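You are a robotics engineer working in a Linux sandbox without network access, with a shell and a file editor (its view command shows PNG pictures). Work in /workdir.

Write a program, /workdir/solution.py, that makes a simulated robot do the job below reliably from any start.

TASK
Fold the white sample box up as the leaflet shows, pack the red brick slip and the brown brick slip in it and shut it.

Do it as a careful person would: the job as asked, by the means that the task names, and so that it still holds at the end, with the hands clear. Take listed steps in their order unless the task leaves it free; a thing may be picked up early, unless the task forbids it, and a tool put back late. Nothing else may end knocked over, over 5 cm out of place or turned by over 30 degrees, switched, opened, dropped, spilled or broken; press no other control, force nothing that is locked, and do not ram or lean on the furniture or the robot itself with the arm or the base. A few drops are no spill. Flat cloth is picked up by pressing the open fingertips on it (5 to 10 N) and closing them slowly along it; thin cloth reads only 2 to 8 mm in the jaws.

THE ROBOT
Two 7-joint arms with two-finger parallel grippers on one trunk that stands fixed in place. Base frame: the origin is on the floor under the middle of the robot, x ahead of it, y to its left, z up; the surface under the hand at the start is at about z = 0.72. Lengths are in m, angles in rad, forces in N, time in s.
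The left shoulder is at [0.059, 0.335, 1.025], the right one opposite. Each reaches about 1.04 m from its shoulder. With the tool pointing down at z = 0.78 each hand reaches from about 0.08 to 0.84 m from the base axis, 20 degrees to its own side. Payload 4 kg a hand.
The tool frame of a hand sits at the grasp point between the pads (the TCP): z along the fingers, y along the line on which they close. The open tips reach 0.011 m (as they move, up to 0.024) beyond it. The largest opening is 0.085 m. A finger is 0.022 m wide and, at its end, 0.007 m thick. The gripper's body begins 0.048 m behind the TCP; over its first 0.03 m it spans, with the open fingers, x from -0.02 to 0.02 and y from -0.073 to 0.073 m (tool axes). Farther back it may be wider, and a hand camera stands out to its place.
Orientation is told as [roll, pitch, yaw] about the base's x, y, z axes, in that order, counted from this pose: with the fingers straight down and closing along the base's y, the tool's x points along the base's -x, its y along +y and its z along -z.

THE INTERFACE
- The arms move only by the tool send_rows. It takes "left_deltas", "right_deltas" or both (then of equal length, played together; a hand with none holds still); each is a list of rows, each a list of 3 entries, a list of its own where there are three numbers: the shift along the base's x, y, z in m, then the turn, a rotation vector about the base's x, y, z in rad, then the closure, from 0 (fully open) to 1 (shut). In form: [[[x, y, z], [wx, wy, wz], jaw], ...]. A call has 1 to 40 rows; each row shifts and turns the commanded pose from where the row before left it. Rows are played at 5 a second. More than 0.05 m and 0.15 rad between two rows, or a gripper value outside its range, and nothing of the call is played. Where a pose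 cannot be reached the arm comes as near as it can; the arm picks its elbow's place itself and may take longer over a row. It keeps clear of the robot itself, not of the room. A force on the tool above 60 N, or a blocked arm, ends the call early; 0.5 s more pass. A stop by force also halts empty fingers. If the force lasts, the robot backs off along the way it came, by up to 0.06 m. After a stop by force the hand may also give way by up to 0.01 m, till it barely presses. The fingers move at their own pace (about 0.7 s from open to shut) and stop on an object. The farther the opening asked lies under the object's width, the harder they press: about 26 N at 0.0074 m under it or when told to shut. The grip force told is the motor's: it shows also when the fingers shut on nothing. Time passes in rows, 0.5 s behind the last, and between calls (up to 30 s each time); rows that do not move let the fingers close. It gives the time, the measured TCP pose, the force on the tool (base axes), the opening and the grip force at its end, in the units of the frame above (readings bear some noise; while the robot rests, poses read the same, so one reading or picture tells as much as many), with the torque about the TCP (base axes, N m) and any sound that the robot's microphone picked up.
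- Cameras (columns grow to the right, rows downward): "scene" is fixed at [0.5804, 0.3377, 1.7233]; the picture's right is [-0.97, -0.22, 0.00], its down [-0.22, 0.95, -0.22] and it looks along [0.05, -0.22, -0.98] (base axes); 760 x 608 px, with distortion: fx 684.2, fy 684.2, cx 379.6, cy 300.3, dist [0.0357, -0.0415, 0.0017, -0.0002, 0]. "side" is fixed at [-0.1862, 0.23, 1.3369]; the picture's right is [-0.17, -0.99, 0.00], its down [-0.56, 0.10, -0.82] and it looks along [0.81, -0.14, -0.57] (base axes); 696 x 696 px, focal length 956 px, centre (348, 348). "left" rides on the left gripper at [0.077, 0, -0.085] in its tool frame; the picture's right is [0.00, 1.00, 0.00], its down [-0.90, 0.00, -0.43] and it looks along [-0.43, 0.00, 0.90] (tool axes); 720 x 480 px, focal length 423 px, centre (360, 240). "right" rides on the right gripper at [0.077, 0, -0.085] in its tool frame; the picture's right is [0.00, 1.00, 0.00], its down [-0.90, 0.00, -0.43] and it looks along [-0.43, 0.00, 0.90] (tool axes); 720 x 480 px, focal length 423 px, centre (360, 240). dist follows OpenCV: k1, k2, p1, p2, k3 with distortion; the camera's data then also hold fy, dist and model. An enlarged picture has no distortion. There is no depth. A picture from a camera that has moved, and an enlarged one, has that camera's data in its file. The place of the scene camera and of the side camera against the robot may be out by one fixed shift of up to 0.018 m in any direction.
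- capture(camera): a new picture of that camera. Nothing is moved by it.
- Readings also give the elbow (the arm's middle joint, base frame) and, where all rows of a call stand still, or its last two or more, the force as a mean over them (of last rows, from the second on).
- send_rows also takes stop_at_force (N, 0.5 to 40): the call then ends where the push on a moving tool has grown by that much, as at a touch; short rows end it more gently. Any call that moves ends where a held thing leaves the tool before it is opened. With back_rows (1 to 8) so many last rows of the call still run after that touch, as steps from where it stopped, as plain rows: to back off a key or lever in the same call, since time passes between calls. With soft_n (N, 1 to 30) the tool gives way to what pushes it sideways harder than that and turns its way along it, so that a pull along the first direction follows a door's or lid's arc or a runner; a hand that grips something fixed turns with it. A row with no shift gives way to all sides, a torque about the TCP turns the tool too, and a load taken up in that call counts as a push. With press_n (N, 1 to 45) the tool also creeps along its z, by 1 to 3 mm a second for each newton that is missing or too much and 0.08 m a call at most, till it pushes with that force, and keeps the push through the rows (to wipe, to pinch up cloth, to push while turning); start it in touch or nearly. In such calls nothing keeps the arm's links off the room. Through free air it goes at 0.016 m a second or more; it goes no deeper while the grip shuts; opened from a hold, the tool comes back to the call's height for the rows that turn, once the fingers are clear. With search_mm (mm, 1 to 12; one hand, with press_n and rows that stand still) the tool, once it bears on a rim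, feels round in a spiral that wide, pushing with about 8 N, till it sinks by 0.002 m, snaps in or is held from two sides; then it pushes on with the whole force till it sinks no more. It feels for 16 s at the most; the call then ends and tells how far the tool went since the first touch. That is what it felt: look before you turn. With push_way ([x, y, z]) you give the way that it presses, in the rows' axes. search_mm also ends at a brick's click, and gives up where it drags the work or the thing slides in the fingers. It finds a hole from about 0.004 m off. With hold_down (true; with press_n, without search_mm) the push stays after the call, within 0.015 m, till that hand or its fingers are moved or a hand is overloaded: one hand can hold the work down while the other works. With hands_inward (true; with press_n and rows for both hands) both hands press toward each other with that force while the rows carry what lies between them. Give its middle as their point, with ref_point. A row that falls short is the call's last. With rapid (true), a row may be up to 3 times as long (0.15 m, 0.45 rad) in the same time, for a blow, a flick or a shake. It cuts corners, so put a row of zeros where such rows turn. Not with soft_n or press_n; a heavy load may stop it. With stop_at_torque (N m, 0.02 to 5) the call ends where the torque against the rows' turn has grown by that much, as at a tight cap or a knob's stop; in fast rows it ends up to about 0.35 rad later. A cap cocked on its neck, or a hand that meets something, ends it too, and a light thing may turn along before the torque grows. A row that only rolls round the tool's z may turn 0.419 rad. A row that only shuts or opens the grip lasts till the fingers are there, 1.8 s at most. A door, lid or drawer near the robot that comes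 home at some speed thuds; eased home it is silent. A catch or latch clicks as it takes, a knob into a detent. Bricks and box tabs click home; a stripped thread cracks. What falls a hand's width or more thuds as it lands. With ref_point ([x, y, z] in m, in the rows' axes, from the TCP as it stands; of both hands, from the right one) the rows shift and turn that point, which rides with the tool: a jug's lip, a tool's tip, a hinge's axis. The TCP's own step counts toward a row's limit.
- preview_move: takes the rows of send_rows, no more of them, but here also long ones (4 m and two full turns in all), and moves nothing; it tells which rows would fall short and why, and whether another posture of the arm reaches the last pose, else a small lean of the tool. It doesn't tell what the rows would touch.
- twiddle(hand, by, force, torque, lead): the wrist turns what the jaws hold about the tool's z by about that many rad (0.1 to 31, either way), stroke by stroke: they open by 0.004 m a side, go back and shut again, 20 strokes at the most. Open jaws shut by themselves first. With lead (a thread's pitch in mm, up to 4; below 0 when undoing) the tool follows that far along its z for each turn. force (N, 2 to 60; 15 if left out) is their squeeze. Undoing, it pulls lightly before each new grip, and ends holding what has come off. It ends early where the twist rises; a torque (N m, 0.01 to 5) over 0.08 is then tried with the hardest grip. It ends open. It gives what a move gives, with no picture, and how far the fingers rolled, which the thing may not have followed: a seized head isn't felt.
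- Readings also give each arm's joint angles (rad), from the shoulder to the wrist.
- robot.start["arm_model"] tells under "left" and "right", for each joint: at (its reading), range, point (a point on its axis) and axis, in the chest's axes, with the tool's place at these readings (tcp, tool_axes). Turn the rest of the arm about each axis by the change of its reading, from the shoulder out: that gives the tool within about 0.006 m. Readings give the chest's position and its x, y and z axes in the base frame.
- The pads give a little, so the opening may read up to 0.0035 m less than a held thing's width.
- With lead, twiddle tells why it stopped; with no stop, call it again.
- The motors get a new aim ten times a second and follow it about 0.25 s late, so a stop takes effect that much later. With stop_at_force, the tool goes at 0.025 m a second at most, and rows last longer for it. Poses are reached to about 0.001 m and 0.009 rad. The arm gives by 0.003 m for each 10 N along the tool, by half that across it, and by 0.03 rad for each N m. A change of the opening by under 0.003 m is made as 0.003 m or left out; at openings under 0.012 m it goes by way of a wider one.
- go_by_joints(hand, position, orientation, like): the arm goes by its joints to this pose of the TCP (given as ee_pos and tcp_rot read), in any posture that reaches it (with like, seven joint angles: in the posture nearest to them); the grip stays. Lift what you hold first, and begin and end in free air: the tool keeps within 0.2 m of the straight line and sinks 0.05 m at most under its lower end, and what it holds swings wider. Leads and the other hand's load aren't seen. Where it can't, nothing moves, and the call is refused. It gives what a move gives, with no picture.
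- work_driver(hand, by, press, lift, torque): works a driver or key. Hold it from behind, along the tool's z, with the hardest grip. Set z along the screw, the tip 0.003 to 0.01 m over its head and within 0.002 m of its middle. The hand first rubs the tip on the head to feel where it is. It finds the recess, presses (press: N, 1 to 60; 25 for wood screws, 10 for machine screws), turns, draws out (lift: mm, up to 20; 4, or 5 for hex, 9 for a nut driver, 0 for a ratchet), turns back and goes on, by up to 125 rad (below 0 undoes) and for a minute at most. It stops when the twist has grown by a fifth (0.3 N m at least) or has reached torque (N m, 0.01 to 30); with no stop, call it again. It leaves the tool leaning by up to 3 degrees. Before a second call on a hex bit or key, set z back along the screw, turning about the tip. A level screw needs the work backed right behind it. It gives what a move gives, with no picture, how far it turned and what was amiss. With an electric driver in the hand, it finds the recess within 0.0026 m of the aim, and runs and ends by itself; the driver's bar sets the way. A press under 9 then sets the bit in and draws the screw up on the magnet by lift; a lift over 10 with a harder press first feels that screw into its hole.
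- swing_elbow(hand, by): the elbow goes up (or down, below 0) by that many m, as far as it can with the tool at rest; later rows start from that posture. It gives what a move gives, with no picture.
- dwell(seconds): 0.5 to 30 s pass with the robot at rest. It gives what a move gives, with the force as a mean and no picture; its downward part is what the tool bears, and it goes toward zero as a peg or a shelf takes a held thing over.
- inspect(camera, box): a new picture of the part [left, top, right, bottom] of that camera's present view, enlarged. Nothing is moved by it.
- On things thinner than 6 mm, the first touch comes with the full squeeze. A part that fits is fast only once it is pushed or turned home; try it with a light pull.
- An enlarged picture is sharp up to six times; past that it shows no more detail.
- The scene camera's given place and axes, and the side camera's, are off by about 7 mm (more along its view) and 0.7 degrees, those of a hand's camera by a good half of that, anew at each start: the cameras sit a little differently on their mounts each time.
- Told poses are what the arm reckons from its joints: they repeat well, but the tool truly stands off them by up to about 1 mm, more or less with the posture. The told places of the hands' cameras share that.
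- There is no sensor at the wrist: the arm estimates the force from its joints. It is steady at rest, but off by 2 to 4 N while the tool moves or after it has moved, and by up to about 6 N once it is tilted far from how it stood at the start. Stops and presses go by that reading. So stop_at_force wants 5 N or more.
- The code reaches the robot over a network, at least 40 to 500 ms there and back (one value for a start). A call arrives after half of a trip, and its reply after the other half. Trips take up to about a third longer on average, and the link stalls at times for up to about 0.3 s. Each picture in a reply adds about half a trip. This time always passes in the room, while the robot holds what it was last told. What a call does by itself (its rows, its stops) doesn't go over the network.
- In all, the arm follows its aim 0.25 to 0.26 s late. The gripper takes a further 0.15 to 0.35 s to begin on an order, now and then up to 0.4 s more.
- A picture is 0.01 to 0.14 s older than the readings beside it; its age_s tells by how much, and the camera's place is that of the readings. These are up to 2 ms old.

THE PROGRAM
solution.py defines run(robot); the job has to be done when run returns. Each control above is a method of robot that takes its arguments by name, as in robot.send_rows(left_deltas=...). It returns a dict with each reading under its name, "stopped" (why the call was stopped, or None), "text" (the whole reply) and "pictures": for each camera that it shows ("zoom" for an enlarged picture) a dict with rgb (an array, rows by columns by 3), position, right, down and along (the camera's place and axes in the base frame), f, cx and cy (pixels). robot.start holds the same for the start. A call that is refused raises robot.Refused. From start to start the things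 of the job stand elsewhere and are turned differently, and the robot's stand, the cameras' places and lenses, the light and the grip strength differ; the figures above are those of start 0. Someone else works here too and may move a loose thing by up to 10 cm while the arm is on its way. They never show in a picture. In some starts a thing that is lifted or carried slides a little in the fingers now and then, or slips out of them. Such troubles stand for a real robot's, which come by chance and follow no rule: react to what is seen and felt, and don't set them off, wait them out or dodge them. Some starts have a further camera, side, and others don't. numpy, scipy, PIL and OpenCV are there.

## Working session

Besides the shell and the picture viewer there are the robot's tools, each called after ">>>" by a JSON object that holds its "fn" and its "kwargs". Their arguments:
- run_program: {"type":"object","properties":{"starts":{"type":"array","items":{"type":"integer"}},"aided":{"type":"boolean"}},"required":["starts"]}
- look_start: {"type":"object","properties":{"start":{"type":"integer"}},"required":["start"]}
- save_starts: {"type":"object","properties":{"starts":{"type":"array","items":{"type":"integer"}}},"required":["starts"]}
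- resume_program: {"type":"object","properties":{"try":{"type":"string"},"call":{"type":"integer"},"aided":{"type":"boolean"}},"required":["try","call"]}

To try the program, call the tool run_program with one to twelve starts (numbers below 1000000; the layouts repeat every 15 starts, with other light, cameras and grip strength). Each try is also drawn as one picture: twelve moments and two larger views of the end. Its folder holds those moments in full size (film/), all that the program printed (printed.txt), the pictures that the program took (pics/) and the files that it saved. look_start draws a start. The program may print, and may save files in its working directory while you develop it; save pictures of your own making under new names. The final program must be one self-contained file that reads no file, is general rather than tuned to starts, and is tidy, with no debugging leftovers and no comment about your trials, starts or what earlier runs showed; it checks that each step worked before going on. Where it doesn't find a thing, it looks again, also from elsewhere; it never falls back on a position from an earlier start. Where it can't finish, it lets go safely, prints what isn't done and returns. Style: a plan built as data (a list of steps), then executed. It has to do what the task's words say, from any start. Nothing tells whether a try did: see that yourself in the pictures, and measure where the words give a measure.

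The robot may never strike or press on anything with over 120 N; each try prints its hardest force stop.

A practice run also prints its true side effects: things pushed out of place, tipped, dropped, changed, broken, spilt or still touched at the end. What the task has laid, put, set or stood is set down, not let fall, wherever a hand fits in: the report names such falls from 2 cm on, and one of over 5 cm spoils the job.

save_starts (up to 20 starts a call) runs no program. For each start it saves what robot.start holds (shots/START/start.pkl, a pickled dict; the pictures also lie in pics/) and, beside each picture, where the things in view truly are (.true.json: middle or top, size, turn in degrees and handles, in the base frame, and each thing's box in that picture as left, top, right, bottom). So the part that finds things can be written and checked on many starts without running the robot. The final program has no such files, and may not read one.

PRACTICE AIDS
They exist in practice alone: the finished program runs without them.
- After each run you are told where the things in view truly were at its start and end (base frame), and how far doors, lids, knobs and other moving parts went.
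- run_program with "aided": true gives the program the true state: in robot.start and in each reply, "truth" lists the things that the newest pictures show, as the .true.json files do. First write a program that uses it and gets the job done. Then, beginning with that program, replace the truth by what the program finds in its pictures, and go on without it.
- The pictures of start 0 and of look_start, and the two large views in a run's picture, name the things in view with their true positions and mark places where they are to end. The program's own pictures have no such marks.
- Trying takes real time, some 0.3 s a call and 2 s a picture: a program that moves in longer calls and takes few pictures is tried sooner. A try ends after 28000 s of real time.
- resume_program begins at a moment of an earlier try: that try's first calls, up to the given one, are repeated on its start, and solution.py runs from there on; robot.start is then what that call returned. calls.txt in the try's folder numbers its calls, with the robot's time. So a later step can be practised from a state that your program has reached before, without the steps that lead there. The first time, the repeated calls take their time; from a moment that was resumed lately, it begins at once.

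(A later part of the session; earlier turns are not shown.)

```bash
cd /workdir; cat dev/eyes.py dev/steps.py dev/dbg.py dev/truth.py dev/e2.py dev/b.sh
```

```text
# ---------------------------------------------------------------- getting about

HOVER = 12.0
CLEAR = 80.0
ROOM = 20.0
MOST_OFFSET = 33.0
RIGHTMOST = -470.0
NOTHING = np.zeros((0, 3))


def other(hand):
    return HANDS[hand == "left"]


def side_of(hand):
    return 1 if hand == "left" else -1


def lowest(pose):
    return -tip_corners(pose)[:, 2].min()


class Mover:
    """Chooses postures and ways for the hands among the things that are known."""

    def __init__(self, robot):
        self.arms = Arms(robot)
        self.box, self.table, self.slips = None, None, {}
        self.tried = []

    def room_from_things(self, balls):
        room = balls[..., 1] - RIGHTMOST
        if self.table and self.table.leaflet:
            room = np.minimum(room, self.table.leaflet.distance(balls))
        return (room - RADII).min(-1)

    def rate(self, hand, poses, edges=NOTHING, skip=0):
        """Cost of each row of poses for a hand (infinite where it can't be), and the balls that it fills."""
        balls, ease = posture(hand, poses)
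        ease = ease.min(1)
        room = np.minimum(self.room_from_things(balls).min(1), room_from(edges, balls, skip).min(1) + 4)
        cost = abs(poses[:, 0, 5] - self.arms.aim[hand][5]) / 200 - np.minimum(ease, 15) / 10 - np.minimum(room, 20) / 10
        for tried_by, yaw in self.tried:
            cost += 1.2 * (tried_by == hand) * (abs(poses[:, 0, 5] - yaw) < 45)
        return np.where((ease > 0) & (room > 5), cost, np.inf), balls

    def choose(self, work, shapes=()):
        """Chooses the hand, and the row of poses, for work that takes one hand."""
        edges = np.vstack([shape.standing() for shape in shapes] + [NOTHING])
        costs = [self.rate(hand, work, edges, 8)[0] + np.linalg.norm(work[..., 3:5], axis=-1).mean(1) / 6
                 + abs(np.diff(work[..., 5])).sum(1) / 200 for hand in HANDS]
        if not np.isfinite(costs).any():
            raise Failed("no hand can get there")
        hand, row = np.unravel_index(np.argmin(costs), np.shape(costs))
        self.chosen = HANDS[hand], work[row, 0, 5]
        return HANDS[hand], work[row]

    def share(self, work, spots, shapes, lean=(0, 0, 0), holds=None, hands=HANDS, overhead=NOTHING):
        """Chooses which hand works and which holds, and how each leans.

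        work: rows of poses, any one of which would do the work; spots: where the other hand may press.
        """
        edges = np.vstack([shape.standing() for shape in shapes] + [NOTHING])
        if holds is None:
            holds = stances(leans_around((0, 12, 22, 32, 42)), np.arange(0, 360, 30))
            holds = holds[abs((holds[:, 3:5] * heading(holds[:, 5] + 90)[:, :2]).sum(1)) < 17]
            holds[:, 2] = [lowest(pose) for pose in holds]
        spots = np.reshape(spots, (len(spots), -1, 3))
        holds = np.vstack([holds[:, None] + np.pad(spot, ((0, 0), (0, 4))) for spot in spots])
        best = (np.inf,)
        for hand in hands:
            work_cost, work_balls = self.rate(hand, work, edges, 8)
            work_cost += np.linalg.norm(work[:, 0, 3:5] - lean[:2], axis=1) / 10
            hold_cost, hold_balls = self.rate(other(hand), holds, np.vstack([edges, overhead]))
            hold_cost += (holds[:, 0, 3:5] ** 2).sum(1) / 700
            usable = np.argsort(hold_cost)[:min(np.isfinite(hold_cost).sum(), 600)]
            for i in np.argsort(work_cost)[:30]:
                if not len(usable) or work_cost[i] + hold_cost[usable[0]] - 4 >= best[0]:
                    break
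                room = room_between(hold_balls[usable], work_balls[i]).min(1)
                apart = (work_balls[i, 0, :, 1] - hold_balls[usable, 0, :, 1]) * side_of(hand)
                crossed = np.maximum(100 - apart[:, WRIST_BALL], 0) + np.maximum(-apart[:, 0], 0)
                cost = work_cost[i] + hold_cost[usable] - np.minimum(room, 36) / 9 + crossed / 40
                cost[(room < 12) | (apart[:, WRIST_BALL] < 0)] = np.inf
                if cost.min() < best[0]:
                    best = cost.min(), hand, work[i], holds[usable[cost.argmin()]]
        if len(best) == 1:
            raise Failed("the hands find no room")
        self.chosen = best[1], best[2][0, 5]
        return best[1:]

    def room_along(self, ways, start):
        """The least room that the hands have on their ways, from each other and from things."""
        poses = self.arms.samples(start, ways, 25.0)
        balls, room = {}, 999.0
        for hand in HANDS:
            balls[hand], ease = posture(hand, poses[hand])
            room = min(room, self.room_from_things(balls[hand]).min() + 10, 3 * (ease.min() - min(ease[0], 0)) + 45)
        return min(room, room_between(*balls.values()).min()), len(poses["left"])

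    def travel(self, goals, level=None):
        """Takes one hand or both up, over and down to their goals by the shortest way that is free."""
        level = level or max(TABLE + CLEAR, self.box.edges()[:, 2].max() + 30)
        self.arms.settle(*goals)
        now = {hand: self.arms.pose(hand) for hand in HANDS}
        random = np.random.default_rng(0)

        def raised(poses):
            lift = max(level - min(poses[hand][2] for hand in goals), 0)
            return {**now, **{h: shifted(poses[h], UP * np.clip(level + 70 - poses[h][2], 0, lift)) for h in goals}}

        first, last, end = raised(now), raised(goals), {**now, **goals}

        def via(hand, share, swerve):
            pose = first[hand] + (last[hand] - first[hand]) * share
            pose[3:5] *= random.choice([0.0, 1.0])
            return shifted(pose, swerve)

        def detours():
            yield []
            for hand in goals:
                yield [{**first, hand: last[hand]}]
            for count in range(400):
                size, stops = min(60 + 2 * count, 260), 1 + count % 3
                swerves = {h: size * random.random() * random.uniform((-1, 0, 0), (0.3, 1, 0.7)) * (1, side_of(h), 1) for h in HANDS}
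                shares = {h: np.sort(np.clip(random.uniform(-0.5, 1.5, stops), 0, 1)) for h in goals}
                yield [{**now, **{h: via(h, shares[h][i], swerves[h]) for h in goals}} for i in range(stops)]

        def room_at(poses):
            return self.room_along({hand: [poses[hand]] for hand in HANDS}, poses)[0]

        best = (np.inf, -1.0, None)
        wanted = min([ROOM] + [room_at(poses) - 2 for poses in (now, first, last, end)])
        for count, stages in enumerate(detours()):
            ways = {h: [stage[h] for stage in [first] + stages + [last, end]] for h in HANDS}
            room, rows = self.room_along(ways, now)
            best = min(best, (rows + 4 * max(wanted - room, 0), room, ways), key=lambda option: option[0])
            if best[1] >= wanted and not 2 < count < 60:
                break
        _, self.room, ways = best
        if self.room < min(0, room_at(now) - 2):
            raise Failed("the hands find no free way")
        self.arms.move({hand: ways[hand] for hand in goals}, step=48)

    def upright(self, hand, point):
        """The pose at a point that asks the least turning of an idle hand."""
        line = point - SHOULDERS[hand]
        ahead = np.degrees(np.arctan2(line[1], line[0]))
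        return np.r_[point, 0, 0, np.clip(self.arms.aim[hand][5], ahead - 130, ahead + 130), 0]

    def aside(self, hand):
        return self.upright(hand, vec(420, 400, 920) if hand == "left" else vec(270, -290, 1010))


# ---------------------------------------------------------------- keeping track of things

class Watcher(Mover):
    """Finds the things, and keeps what is known of them up to date."""

    def __init__(self, robot):
        super().__init__(robot)
        self.cameras = {name: Camera((0.4, 4) if name in HANDS else (0.7, 14)) for name in robot.start["pictures"]}

    def view(self, name):
        picture = self.arms.robot.capture(camera=name)["pictures"][name]
        view = View(self.cameras[name], picture, self.arms.balls(name))
        if view.camera.hues is None:
            guess_hues(view)
        return view

    def wide_views(self):
        """Views of the whole table, one after the other for as long as more are asked for."""
        self.travel({"left": self.upright("left", vec(220, 590, 1020)), "right": self.aside("right")}, 1010)
        yield from (self.view(name) for name in ("scene", "side") if name in self.cameras)
        self.travel({hand: vec(560, 40 + 130 * side_of(hand), 1030, 0, 0, 0, 0) for hand in HANDS}, 1010)
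        yield from map(self.view, HANDS)

    def overlook(self, centre, turned=False):
        """Views from both hands, side by side above a point."""
        goals = {}
        for hand in HANDS:
            side, height = side_of(hand), max(TABLE + (235 if turned else 210), self.box.edges()[:, 2].max() + 70)
            poses, costs = [], []
            for yaw in range(-180, 181, 30):
                forward, outward, _ = heading(yaw) * (1, side, 1)
                if -0.6 < outward < 0.9 and (not turned or abs(wrap(yaw - self.arms.aim[hand][5])) > 140):
                    ahead = np.clip((50 - 125 * outward) / forward, -70, 70)
                    poses += [vec(centre[0] + ahead - back, centre[1] + 125 * side, height, 0, 0, yaw, 0) for back in (0, 60, 120, 200)]
                    costs += [0.7 * (outward < -0.1) + 0.2 * (outward > 0.6) + back for back in range(4)]
            goals[hand] = poses[np.argmin(self.rate(hand, np.array(poses)[:, None])[0] + costs)]
        self.travel(goals)
        return [self.view(hand) for hand in HANDS]

    def survey(self):
        """Finds the flat box, the table and the slips, and learns how the cameras sit."""
        for wide in self.wide_views():
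            score, rough = find_box(wide, Box(vec(550, 50, TABLE), 0), 350, range(-180, 180, 6))
            if score > 0.3:
                break
        else:
            raise Failed("the flat box is nowhere to be seen")
        learn_hues(wide, rough)
        self.box, self.table = rough, Table(wide, rough)
        views = self.overlook(rough.at(0, 30)) + self.overlook(rough.at(0, 30), turned=True)
        _, box = max((find_box(view, rough, 130, range(-30, 31, 6)) for view in views[2:]), key=lambda found: found[0])
        for view in views[2:]:
            learn_hues(view, box)
        wide.camera.error[3:] += wide.mount[0] @ (box.origin - rough.origin)
        for camera in (self.cameras[hand] for hand in HANDS):
            camera.error = np.zeros(6)
        box, share = fit(views + [wide], cardness, box, (14, 8, 4, 3), {view.camera: None for view in views + [wide]})
        if share < 0.6 or np.linalg.norm(wide.camera.error[3:]) > 55:
            wide.camera.error = np.zeros(6)
            raise Failed("the views of the box do not agree")
        self.box, self.table = box, Table(wide, box)
        for colour in ("red", "brown"):
            self.spot_slip(colour, [wide], vec(500, 0, TABLE), 380)

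    def spot_slip(self, colour, views, near, reach):
        """Looks for a slip around a point; tells whether it was seen."""
        score, slip = max((find_slip(view, colour, near, reach) for view in views), key=lambda found: found[0])
        if score > 0.5:
            slip.origin[2] = TABLE + CARD * (abs(self.box.local(slip.origin)[:2]) < 70).all()
            self.slips[colour] = slip
        return score > 0.5

    def seek_slip(self, colour):
        if not any(self.spot_slip(colour, [view], vec(500, 0, TABLE), 380) for view in self.wide_views()):
            raise Failed(f"the {colour} slip is nowhere to be seen")

    def look(self, panels=(), centre=(0, 20)):
        """Measures where the box lies, how far the given panels are folded, and where the slips lie."""
        views = self.overlook(self.box.at(*centre))
        self.box = self.measure(views, panels)
        for colour, slip in list(self.slips.items()):
            self.spot_slip(colour, views, slip.origin * (1, 1, 0) + TABLE * UP, 130)

    def approach(self, goals):
        """Takes the hands to their goals, and makes sure on the way that the box still lies where it was seen."""
        self.travel({hand: shifted(pose, UP * max(TABLE + 95 - pose[2], 0)) for hand, pose in goals.items()})
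        self.verify([self.view(hand) for hand in goals])
        self.arms.move({hand: [pose] for hand, pose in goals.items()})


# ---------------------------------------------------------------- the plan

def stands(least):
    return lambda job, name: job.box.angles[name] >= least


def front_raised(job):
    angles = job.box.angles
    return angles["wall top"] + angles["inner wall"] >= 60 and angles["front wall"] >= 7


def front_locked(job):
    return job.box.angles["front wall"] >= 80 and job.arms.clicks > 0


def within_reach(job):
    return np.linalg.norm((job.box.at(0, 182) - LID_PLACE)[:2]) < 200


def lid_shut(job):
    return job.box.angles["back wall"] >= 84 and job.box.angles["back wall"] + job.box.angles["lid"] >= 176


TRAY, LID = (0, 20), (0, 150)
FRONT = ("front wall", "wall top", "inner wall")

# What is done, how, to what; which panels to measure afterwards and from above where; how to tell that it worked.
PLAN = [
    *[(f"fold the {name} up", Job.fold_side, (name,), (name,), TRAY, stands(66)) for name in ("left side", "right side")],
    *[(f"fold the {name} in", Job.fold_ear, (name,), (name,), TRAY, stands(66))
      for name in ("right back ear", "right front ear", "left front ear", "left back ear")],
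    ("crease the front", Job.raise_front, (), FRONT, TRAY, front_raised),
    ("roll the front over the ears and lock it", Job.roll_front, (), FRONT, TRAY, front_locked),
    *[(f"pack the {colour} slip", Job.pack, (colour,), (), TRAY, Job.holds) for colour in ("red", "brown")],
    ("bring the lid within reach", Job.draw_near, (), (), LID, within_reach),
    *[(f"fold the {name} up", Job.fold_lid_flap, (name,), (name,), LID, stands(least))
      for name, least in (("right lid wing", 76), ("left lid wing", 76), ("lid flap", 48))],
    ("crease the back wall", Job.crease_back, (), ("back wall", "lid"), LID, lambda job: job.box.angles["back wall"] >= 5),
    ("shut the lid", Job.shut_lid, (), ("back wall", "lid"), TRAY, lid_shut),
]
TRIES = 4


def attempt(job, words, action, *arguments):
    """Tells whether an action ran to its end; if not, the hands let go."""
    try:
        action(job, *arguments)
        return True
    except (Failed, job.arms.robot.Refused) as trouble:
        print(f"{words}: {trouble}")
    try:
        job.let_go()
    except (Failed, job.arms.robot.Refused) as trouble:
        print(f"letting go: {trouble}")
    return False


def execute(job, plan):
    """Works through the plan, and gives the steps that are not done."""
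    if not any(attempt(job, "find the things", Job.survey) for _ in range(TRIES)):
        return plan
    return execute_steps(job, plan)


def execute_steps(job, plan):
    for index, (words, action, arguments, panels, centre, worked) in enumerate(plan):
        job.tried = []
        for _ in range(TRIES):
            job.chosen = None
            attempt(job, words, action, *arguments)
            seen = any(attempt(job, "look at the box", Job.look, panels, centre) for _ in range(2))
            if seen and worked(job, *arguments):
                break
            if not seen:
                return plan[index:]
            job.tried += [job.chosen] if job.chosen else []
        else:
            return plan[index:]
    return []

import pickle, sys
class Spy:
    """dev only: logs every reply, keeps the truth"""
    def __init__(s, robot):
        s.r = robot; s.start = robot.start; s.T = {}; s.Refused = robot.Refused; s.n = 0; s.note(robot.start)
    def note(s, r):
        for t in r.get('truth') or []: s.T[t['name'].replace('white sample box ', '')] = t
    def __getattr__(s, name):
        def call(**kw):
            r = getattr(s.r, name)(**kw); s.note(r); s.n += 1
            if name == 'send_rows' and not OFF: open('joints.txt', 'a').write(' '.join('%.4f' % v for h in HANDS for k in ('_ee_pos', '_tcp_rot', '_joint angles', '_elbow') for v in r[h + k]) + '\n')
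            ex = [l for l in r['text'].split('\n') if l and not l.startswith(('left_', 'right_', 'time_s', 'chest', 'stops so far', 'left joints', 'right joints'))]
            if ex and name not in ('capture', 'inspect') and not OFF: log('  [%d]' % s.n, ' | '.join(ex)[:220])
            return r
        return call
OFF = False
def log(*a):
    if OFF: print(*a)
    else: print(*a, file=open('log.txt', 'a'))
def r0(a): return '[' + ','.join('%.0f' % v for v in a).replace('-0,', '0,') + ']'
def r1(a): return '[' + ','.join('%.1f' % v for v in a) + ']'
def short(k): return ''.join(w[0] for w in k.split()) if k != 'lid' else 'lid'

ARM = None
class Dev(Job):
    seen = {}; shots = None; TRUE = True; verbose = False
    def __init__(s, robot):
        s.robot = robot = Spy(robot); s.data = []
        Job.__init__(s, robot)
        move = s.arms.move
        def logged(ways, *a, **k):
            try: return move(ways, *a, **k)
            finally:
                f = sys._getframe(1); A = s.arms
                if s.box and not OFF and f.f_code.co_name != 'move':
                    B = turn(UP, s.box.yaw)
                    log(' #%d t=%.0f %s:%d' % (s.robot.n, A.reply['time_s'], f.f_code.co_name, f.f_lineno), *['%s%s F%s w%.0f' % (h[0], r0(s.box.local(A.pose(h)[:3])), r0(A.force(h) @ B), A.width(h)) for h in HANDS], 'room %.0f' % s.room if f.f_code.co_name == 'travel' else '')
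        s.arms.move = logged
    def true_box(s):
        b = s.robot.T['white sample box']
        return Box(vec(1000 * b['centre'][0], 1000 * b['centre'][1], TABLE), b['yaw'], {**(s.box.angles if s.box else {}), **{k: t['now'] for k, t in s.robot.T.items() if k in PANELS}})
    def report(s, tag):
        if 'white sample box' not in s.robot.T: return log(tag, r1(s.box.origin[:2]), '%.1f' % s.box.yaw)
        t = s.true_box(); now = {k: round(v) for k, v in t.angles.items()}
        ch = ' '.join('%s=%d' % (short(k), v) for k, v in now.items() if abs(v - s.seen.get(k, 0)) > 2); s.seen = {k: v if abs(v - s.seen.get(k, 0)) > 2 else s.seen.get(k, 0) for k, v in now.items()}
        sl = ['%s%s e%.0f' % (c, r0(s.box.local(v.origin)[:2]), np.linalg.norm(v.origin[:2] - 1000 * vec(*s.robot.T[c + ' brick slip']['centre'][:2]))) for c, v in s.slips.items() if c + ' brick slip' in s.robot.T]
        log('%s t=%.0f box%s err%s %.1f' % (tag, s.arms.reply['time_s'], r0([*t.origin[:2], t.yaw]), r1(t.local(s.box.origin)[:2]), wrap(s.box.yaw - t.yaw)), ch, *sl)
    def view(s, name):
        v = Job.view(s, name); return v
    def keep(s, kind, views, **more):
        if OFF or 'white sample box' not in s.robot.T: return
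        t = s.true_box()
        s.data.append(dict(kind=kind, call=s.robot.n, cams=[k for v in views for k, c in s.cameras.items() if c is v.camera], balls={h: s.arms.balls(h) for h in s.cameras},
                           errors={k: (c.error, c.hues) for k, c in s.cameras.items()}, belief=(s.box.origin.copy(), s.box.yaw, dict(s.box.angles)), truth=(t.origin, t.yaw, t.angles),
                           slips={c: s.robot.T.get(c + ' brick slip') for c in ('red', 'brown')}, **more))
        pickle.dump(s.data, open('data.pkl', 'wb'))
    def measure(s, views, panels):
        s.keep('look', views, panels=panels)
        box, share = fit(views, cardness, s.true_box(), (6, 3))
        log('   share %.2f' % share)
        return box if share > 0.5 else s.true_box()
    def verify(s, views):
        s.keep('verify', views)
        t = s.true_box()
        if np.linalg.norm(t.origin - s.box.origin) > 5: raise Failed('the box has been moved')
    def share(s, *a, **k):
        h, w, hold = Job.share(s, *a, **k)
        log('  share', h, r0(s.box.local(w[0, :3])), r0(w[0, 3:6]), 'hold', r0(s.box.local(hold[0, :3])), r0(hold[0, 3:6]), 'room %.0f' % room_between(posture(h, w)[0], posture(other(h), hold)[0]).min())
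        return h, w, hold
    def choose(s, *a, **k):
        h, w = Job.choose(s, *a, **k); log('  choose', sys._getframe(1).f_code.co_name, h, r0(w[0, :6]), r0(w[-1, :6])); return h, w
_look, _survey, _attempt = Watcher.look, Watcher.survey, attempt
def look(s, *a, **k): _look(s, *a, **k); s.report('LOOK')
def survey(s):
    _survey(s); s.report('SURVEY'); log('  cams', *[k + r1(c.error) for k, c in s.cameras.items()])
    if not OFF: pickle.dump(dict(errors={k: (c.error, c.hues) for k, c in s.cameras.items()}, table={k: (v if k not in ('grid', 'leaflet') else vars(v)) for k, v in vars(s.table).items()}), open('survey.pkl', 'wb'))
def attempt(job, words, action, *a):
    if words != 'look at the box': log('== %s (call %d)' % (words, job.robot.n))
    return _attempt(job, words, action, *a)
Job.look, Job.survey = look, survey
def run(robot):
    J = Dev(robot); print('left:', [s[0] for s in execute(J, PLAN)][:1])
#!/bin/sh
cd /workdir; cat dev/core.py dev/model.py dev/plan.py dev/see.py dev/eyes.py dev/job.py dev/steps.py dev/dbg.py dev/truth.py dev/$1.py > solution.py; python3 -c "import ast;ast.parse(open('solution.py').read())"; date
```

```bash
cd /workdir; sed -n 1,270p dev/job.py
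```

```text
# ---------------------------------------------------------------- the job

WORK_ZONES = [(162, -40, 40), (145, -125, 125), (45, -200, 0)]
LID_PLACE, LID_YAW = vec(560, 90, TABLE), -65.0
LID_SPOTS = [(x, y) for x in (-115, 115) for y in (178, 202)] + [(-12, 289), (12, 289)]
GUIDE = -63.0


class Job(Watcher):

    # -- folding

    def pushing(self, hand, pose, force):
        """What to aim at for the hand to stand at a pose while it pushes with a force."""
        offset = self.arms.give(hand) @ force
        return shifted(pose, offset * min(1, MOST_OFFSET / max(np.linalg.norm(offset), 1)))

    def follow(self, holder):
        """The box goes with the finger that holds it."""
        now = self.arms.pose(holder)[:3]
        self.box.origin[:2] += (now - self.held_at)[:2]
        self.held_at = now

    def edge_stances(self, out):
        """Ways to stand the shut fingers against an edge that faces out."""
        across = np.cross(UP, out)
        facing = np.degrees(np.arctan2(out[1], out[0]))
        return stances([across * a + out for a in range(-27, 28, 3)], (facing, facing + 180))

    def take_hold(self, hand, start, hold, force, then=()):
        """Brings the working hand to its start and presses the box down with the other."""
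        holder = other(hand)
        self.approach({hand: start, holder: shifted(hold, HOVER * UP)})
        self.arms.settle(*HANDS)
        press = [hold, self.pushing(holder, hold, force / 2), self.pushing(holder, hold, force)]
        self.arms.move({holder: press, hand: list(then) or [start] * 3}, step=9)
        self.held_at = hold[:3].copy()
        self.follow(holder)

    def release(self, holder):
        self.follow(holder)
        pose = self.arms.pose(holder)
        self.arms.move({holder: [pose, shifted(pose, HOVER * UP)]}, step=15)

    def raise_flap(self, name, reach, first, along, grip, spots, bends):
        """Lifts a flat flap by its edge and pushes it on through the given bends.

        A bend: where the leading corner of the fingers is (out from the hinge, up) and how it pushes (inward, up).
        """
        box, arms = self.box, self.arms
        _, flat_out, distance, _ = PANELS[name]
        out = box.way(*flat_out)
        root = vec(*flat_out) * distance + vec(*along)
        lead, ground = FINGER_WIDTH / 2, 0.0

        def point(s, z):
            return box.at(*root, z + ground) + out * (s + lead)

        def stroke(s, z, inward=0.0, upward=0.0):
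            return self.pushing(hand, placed(stance, point(s, z)), upward * UP - inward * out)

        def by_edge(radius, angle, below, squeeze):
            c, s = np.cos(np.radians(angle)), np.sin(np.radians(angle))
            bend = CREASE / radius * min(angle / 18, 1)
            return stroke(reach + radius * (c - 1) + 1.5 * s, max(1.5 + radius * s - 1.5 * c - below, 0),
                          squeeze * c + bend * s, bend * c - squeeze * s)

        keys = [(reach + 8, 2), (0, reach - 12), bends[-1][:2]]
        work = self.edge_stances(out)[:, None] + [np.r_[point(s, z), 0, 0, 0, 0] for s, z in keys]
        hand, way, (hold,) = self.share(work, [box.at(*spot, CARD) for spot in spots], [box, box.folded({name: 90})])
        holder, stance = other(hand), way[0]
        lead = -(tip_corners(stance) @ out).min()
        land = placed(stance, point(reach + 7, lowest(stance)))
        self.take_hold(hand, shifted(land, HOVER * UP), hold, grip / 4 * out - 42 * UP,
                       [shifted(land, 4 * UP), land, shifted(land, -4 * UP)])
        ground = arms.pose(hand)[2] - TABLE
        arms.move({hand: [stroke(reach + 1, 0, 2, -4), stroke(reach, 0, grip, -3)]}, step=5)
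        self.follow(holder)
        root += vec(*flat_out) * ((arms.pose(hand)[:3] - point(reach, 0)) @ out)
        arms.move({hand: [by_edge(first, angle, 0, grip) for angle in (7, 15, 24, 34)]}, step=6)
        self.follow(holder)
        below, squeeze = first * np.sin(np.radians(10)), grip * 0.85 * first / reach
        way = [stroke(reach + 7, first / 2), stroke(reach + 7, 2), stroke(reach + 3, 0, 0, -2), stroke(reach, 0, squeeze, -2)]
        for angle in (14, 22, 31, 41, 53, 65, 77, 90):
            slide = max(angle - 41, 0) / 49
            way.append(by_edge(reach, angle, below + (0.3 * min(reach, 55) - below) * slide, squeeze * max(1 - angle / 75, 0)))
        way += [stroke(*bend) for bend in bends]
        arms.move({hand: way + way[-1:]}, step=8)
        self.follow(holder)
        return hand, stroke

    def fold_flap(self, name, reach, along, grip, spots, end, stiffest=CREASE):
        """Bends a flap so far over that it springs back to stand up."""
        radius = 0.74 * reach

        def bend(angle, share=1.0):
            c, s = np.cos(np.radians(angle)), np.sin(np.radians(angle))
            push = share * np.interp(angle, (132, 148), (CREASE, stiffest)) / radius
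            return radius * c + 1.5 * s, 1.5 + radius * s - 1.5 * c, push * s, push * c

        bends = [bend(angle) for angle in np.linspace(90, end, int((end - 90) / 9) + 1)[1:]]
        hand, stroke = self.raise_flap(name, reach, reach, along, grip, spots, bends)
        back = [stroke(*bend(angle, 0)) for angle in np.linspace(end - 15, 70, 7)]
        self.arms.move({hand: back + [stroke(reach * 0.6, reach + 12)]}, step=8)
        self.release(other(hand))
        self.box.angles[name] = 0.547 * (end - 12)

    def fold_side(self, name):
        x = PANELS[name][1][0]
        self.make_room([(x * 129, -12), (x * 129, 12)])
        self.fold_flap(name, 39.5, (0, 0), 21, [(-x * a, 0) for a in (0, 25)], 163, 950)

    def sweep(self, name, stance, angles):
        """Places for the fingers that hold an ear at these angles."""
        _, flat_out, distance, outline = PANELS[name]
        axes = tool_axes(stance)
        outside = [(i * 11, j * half, -up) for i in (-1, 1) for j in (-1, 1) for half, up in ((7, 0), (14, 6), (19, 25))]
        outside = vec(*outside) @ axes.T
        poses = []
        for angle in angles:
            shape = self.box.folded({name: angle})
            rotation, _ = shape.frames()[name]
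            root = shape.on(name, (np.sign(outline[0][0]) * 100, flat_out[1] * distance))
            ahead, normal = rotation[:, 1] * flat_out[1], -rotation[:, 2]
            wanted = (TABLE + 11 + lowest(stance), root @ ahead + 24 + 12 * axes[:, 2] @ ahead,
                      root @ normal + CARD / 2 - (outside @ normal).min())
            poses.append(placed(stance, np.linalg.solve([UP, ahead, normal], wanted)))
        return np.array(poses)

    def fold_ear(self, name):
        x, y = np.sign(PANELS[name][3][0][0]), PANELS[name][1][1]
        self.make_room([(x * 100, y * 95)])
        box, end = self.box, 163 + 3 * y
        upright = self.sweep(name, np.zeros(7), (-55, 60, 110, end))
        leans = [box.way(x * a, y * b) for a in (-8, 0, 8) for b in (-8, 0, 8, 16, 24)]
        work = stances(leans, (box.yaw, box.yaw + 180))[:, None] + upright
        spots = [box.at(-x * a, -y * b, CARD) for a, b in ((-15, -10), (0, 0), (25, 20))]
        hand, way, (hold,) = self.share(work, spots, [box, box.folded({name: 90})], box.way(0, 16 * y))
        start = self.sweep(name, way[0], [box.angles[name] - 22])[0]
        self.take_hold(hand, shifted(start, 36 * UP), hold, -38 * UP, [shifted(start, 18 * UP), start, start])
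        way = list(self.sweep(name, way[0], np.linspace(box.angles[name] - 10, end, 15)))
        self.arms.move({hand: way + way[-1:]}, step=9)
        back = list(self.sweep(name, way[0], np.linspace(end - 20, 60, 6)))
        self.arms.move({hand: back + [shifted(back[-1], 40 * UP)]}, step=12)
        self.release(other(hand))
        box.angles[name] = 0.547 * (end - 12)

    def front_chain(self, front, top, inner, radius):
        """A point on the back of the inner wall, and the force there that keeps the creases so bent."""
        ways = [self.box.way(0, -np.cos(a), np.sin(a)) for a in np.radians(np.cumsum([front, top, inner]))]
        axis = self.box.way(-1, 0)
        from_inner = radius * ways[2] + CARD / 2 * np.cross(ways[2], axis)
        from_front = 39.3 * ways[0] + 6.7 * ways[1] + from_inner
        moments = [1.2 * CREASE * min(front / 18, 1), 1.13 * CREASE * min(inner / 18, 1), 0]
        force = np.linalg.solve([np.cross(axis, from_front), np.cross(axis, from_inner), axis], moments)
        return self.box.at(0, -74, CARD / 2) + from_front, force * min(1, 20 / np.linalg.norm(force))

    def raise_front(self):
        self.make_room([(-12, -165), (12, -165)])
        box, arms = self.box, self.arms
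        out = box.way(0, -1)
        # front wall, wall top, inner wall, how far the fingers end short of the edge, their lean
        lift = [(0, 4, 4, 0, 0), (0, 8, 8, 0, 0), (0, 13, 13, 0, 0), (0, 17, 18, 0, 0)]
        bends = [(0, 5, 6, 7, 0), (0, 11, 12, 7, 2), (0, 17, 19, 7, 6), (2, 17, 29, 7, 10),
                 (4, 17, 39, 7, 12), (6, 17, 51, 7, 13), (7, 17, 65, 8, 13), (7, 17, 80, 9, 12), (7, 17, 95, 9, 9),
                 (5, 17, 110, 9, 6), (3, 16, 125, 9, 3), (2, 15, 140, 9, 3), (1, 15, 152, 9, 3),
                 (2, 15, 120, 9, 0), (2, 12, 90, 9, 0)]

        def poses(stances, front, top, inner, short, lean):
            stances = stances - np.r_[0, 0, 0, lean * out[:2], 0, 0]
            on_face = front + top + inner > 90 + lean
            point, force = self.front_chain(front, top, inner, 36.5 - short * on_face)
            if not on_face:
                point = point - short * turn(box.way(-1, 0), lean) @ UP
            leads = [min(tip_corners(stance), key=lambda corner: corner @ (out + UP / 4)) for stance in stances]
            stances[:, :3] = point - leads + np.outer(leads @ box.way(1, 0), box.way(1, 0))
            return stances, force

        stances = self.edge_stances(out)
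        work = np.stack([poses(stances, *bends[i])[0] for i in (0, 6, -1)], 1)
        spots = [box.at(x, y, CARD) for x in (-15, 0, 15) for y in (40, 58)]
        hand, way, (hold,) = self.share(work, spots, [box, box.folded({"front wall": 90, "inner wall": 90})])
        holder, stance = other(hand), way[0]
        lead = -(tip_corners(stance) @ out).min()
        land = placed(stance, box.at(0, -156.5 - lead - 7, lowest(stance)))
        self.take_hold(hand, shifted(land, HOVER * UP), hold, 5 * out - 42 * UP, [shifted(land, 4 * UP), land, shifted(land, -4 * UP)])
        land[2] = arms.pose(hand)[2]
        edge = shifted(land, -7 * out)
        arms.move({hand: [self.pushing(hand, shifted(edge, out), -2 * out - 4 * UP), self.pushing(hand, edge, -19 * out - 3 * UP)]}, step=5)
        self.follow(holder)
        error = out * ((arms.pose(hand) - edge)[:3] @ out) + UP * (land[2] - lowest(stance) - TABLE)

        def stroke(bend):
            (pose,), force = poses(stance[None], *bend)
            return self.pushing(hand, shifted(pose, error), force)

        arms.move({hand: [stroke(bend) for bend in lift]}, step=6)
        arms.move({hand: [shifted(land, 20 * UP), shifted(land, 2 * UP), shifted(land, -2 * UP - 3 * out)]}, step=8)
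        way = [stroke(bend) for bend in bends]
        arms.move({hand: way}, step=7)

        def apex(angle, squeeze, upward=0.0):
            c, s = np.cos(np.radians(angle)), np.sin(np.radians(angle))
            bend = CREASE / 40 * min(angle / 18, 1)
            pose = shifted(edge, box.way(0, 82.5 - 47.5 * c, 47.5 * s) + error * vec(1, 1, 0))
            return self.pushing(hand, pose, box.way(0, squeeze * c + bend * s, bend * c - squeeze * s + upward))

        behind = shifted(apex(0, 0), 12 * out)
        arms.move({hand: [shifted(behind, 28 * UP), shifted(behind, 3 * UP), apex(0, -6, -3), apex(0, 20, -3)]}, step=8)
        arms.move({hand: [apex(angle, 20) for angle in (7, 15, 24, 34, 42)]}, step=6)
        arms.move({hand: [shifted(behind, 35 * UP), shifted(behind, 60 * UP)]}, step=12)
        self.release(holder)
        box.angles.update({"front wall": 16, "wall top": 6, "inner wall": 77})

    def roll_front(self):
        box, arms = self.box, self.arms
        # the outer finger's end (y, z), the lean to the front, the gap, the push (inward, up)
        scoop = [(-142, 50, 18, 58, 0, 0), (-128, 8, 18, 58, 0, 0), (-115, 8, 18, 58, 3, 3), (-108, 20, 20, 58, 4, 5),
                 (-98, 29, 25, 58, 6, 4), (-87, 34, 32, 58, 7, 2), (-75, 36, 38, 58, 9, 0)]
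        roll = [(-75, 36, 38, 33, 7, -3), (-75, 29, 30, 30, 3, -12), (-75.5, 26, 20, 28, 0, -20), (-75.5, 26, 9, 24, 0, -28),
                (-75.5, 24, 2, 18, 0, -28), (-75.5, 20, 0, 13, 0, -28), (-70.6, 17, 0, 0, 0, -28)]

        def poses(stances, y, z, lean, gap, *_):
            middle = box.way(0, y + gap / 2 * np.cos(np.radians(lean)), z + gap / 2 * np.sin(np.radians(lean)))
            return stances + np.r_[box.origin + middle, box.way(0, -lean)[:2], 0, gap]

        options = np.vstack([stances([box.way(side * x, 0) for x in range(-6, 25, 6)], (box.yaw, box.yaw + 180))
                             + np.r_[box.way(side * 30, 0), 0, 0, 0, 0] for side in (-1, 1)])
        work = np.stack([poses(options, *stage) for stage in (roll[-1], roll[3], scoop[1], scoop[-1])], 1)
        spots = [[box.at(x * 60, -69, 43), box.at(x * 60, -69, 65)] + [box.at(x * 130, -30, 130)] * 2 for x in (-1, 1)]
        holds = stances([box.way(x, y) for x in range(-35, 36, 7) for y in (0, 6)], box.yaw + np.arange(0, 360, 30))
        holds[:, 2] = [lowest(pose) for pose in holds]
        hand, way, (press, *_) = self.share(work, spots, [], holds=holds)
        spots = [box.at(x, y, CARD) for x in (-15, 0, 15) for y in (25, 45)]
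        _, _, (hold,) = self.share(way[None], spots, [box.folded({"front wall": 0, "wall top": 0, "inner wall": 0})], hands=[hand])
        holder, stance = other(hand), way[0] - poses(np.zeros(7), *roll[-1])

        def stroke(stage):
            return self.pushing(hand, poses(stance, *stage), box.way(0, *stage[4:]))

        self.take_hold(hand, stroke(scoop[0]), hold, -38 * UP)
        arms.move({hand: [stroke(stage) for stage in scoop[1:]]}, step=8)
        self.follow(holder)
        arms.move({hand: [stroke(stage) for stage in roll[:3] for _ in range(2)]}, step=3)
        self.release(holder)
        arms.move({hand: [stroke(stage) for stage in roll[3:] for _ in range(2)] + [stroke(roll[-1])] * 4}, step=3)
        drift = box.way(0, box.local(arms.pose(hand)[:3])[1] + 69.5)
        box.origin, press = box.origin + drift, shifted(press, drift)
        self.travel({holder: shifted(press, 8 * UP)}, TABLE + 70)
        arms.clicks = 0
        grip = poses(stance, *roll[-1])
        for force in (28, 36, 44):
            grip[2] = max(arms.pose(hand)[2] - 3, TABLE + 6)
            push = self.pushing(holder, press, box.way(0, force / 4, -force))
            arms.move({holder: [press if force < 30 else push, push, push], hand: [arms.aim[hand]] + [self.pushing(hand, grip, -30 * UP)] * 2}, step=5)
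            if arms.clicks >= 2:
                break
        grip = arms.pose(hand)
        opened = gapped(grip, 26 if arms.clicks else 70)
        arms.move({holder: [shifted(press, 15 * UP)] + [shifted(press, 45 * UP)] * 4,
                   hand: [grip] + [opened] * 3 + [shifted(opened, 45 * UP)]}, step=15)
        if not arms.clicks:
            raise Failed("the tabs did not click home")
        box.angles.update({name: 90 for name in PANELS if "lid" not in name and name not in ("floor", "back wall")})

    # -- moving things

    def carry(self, colour, goal, opened):
```

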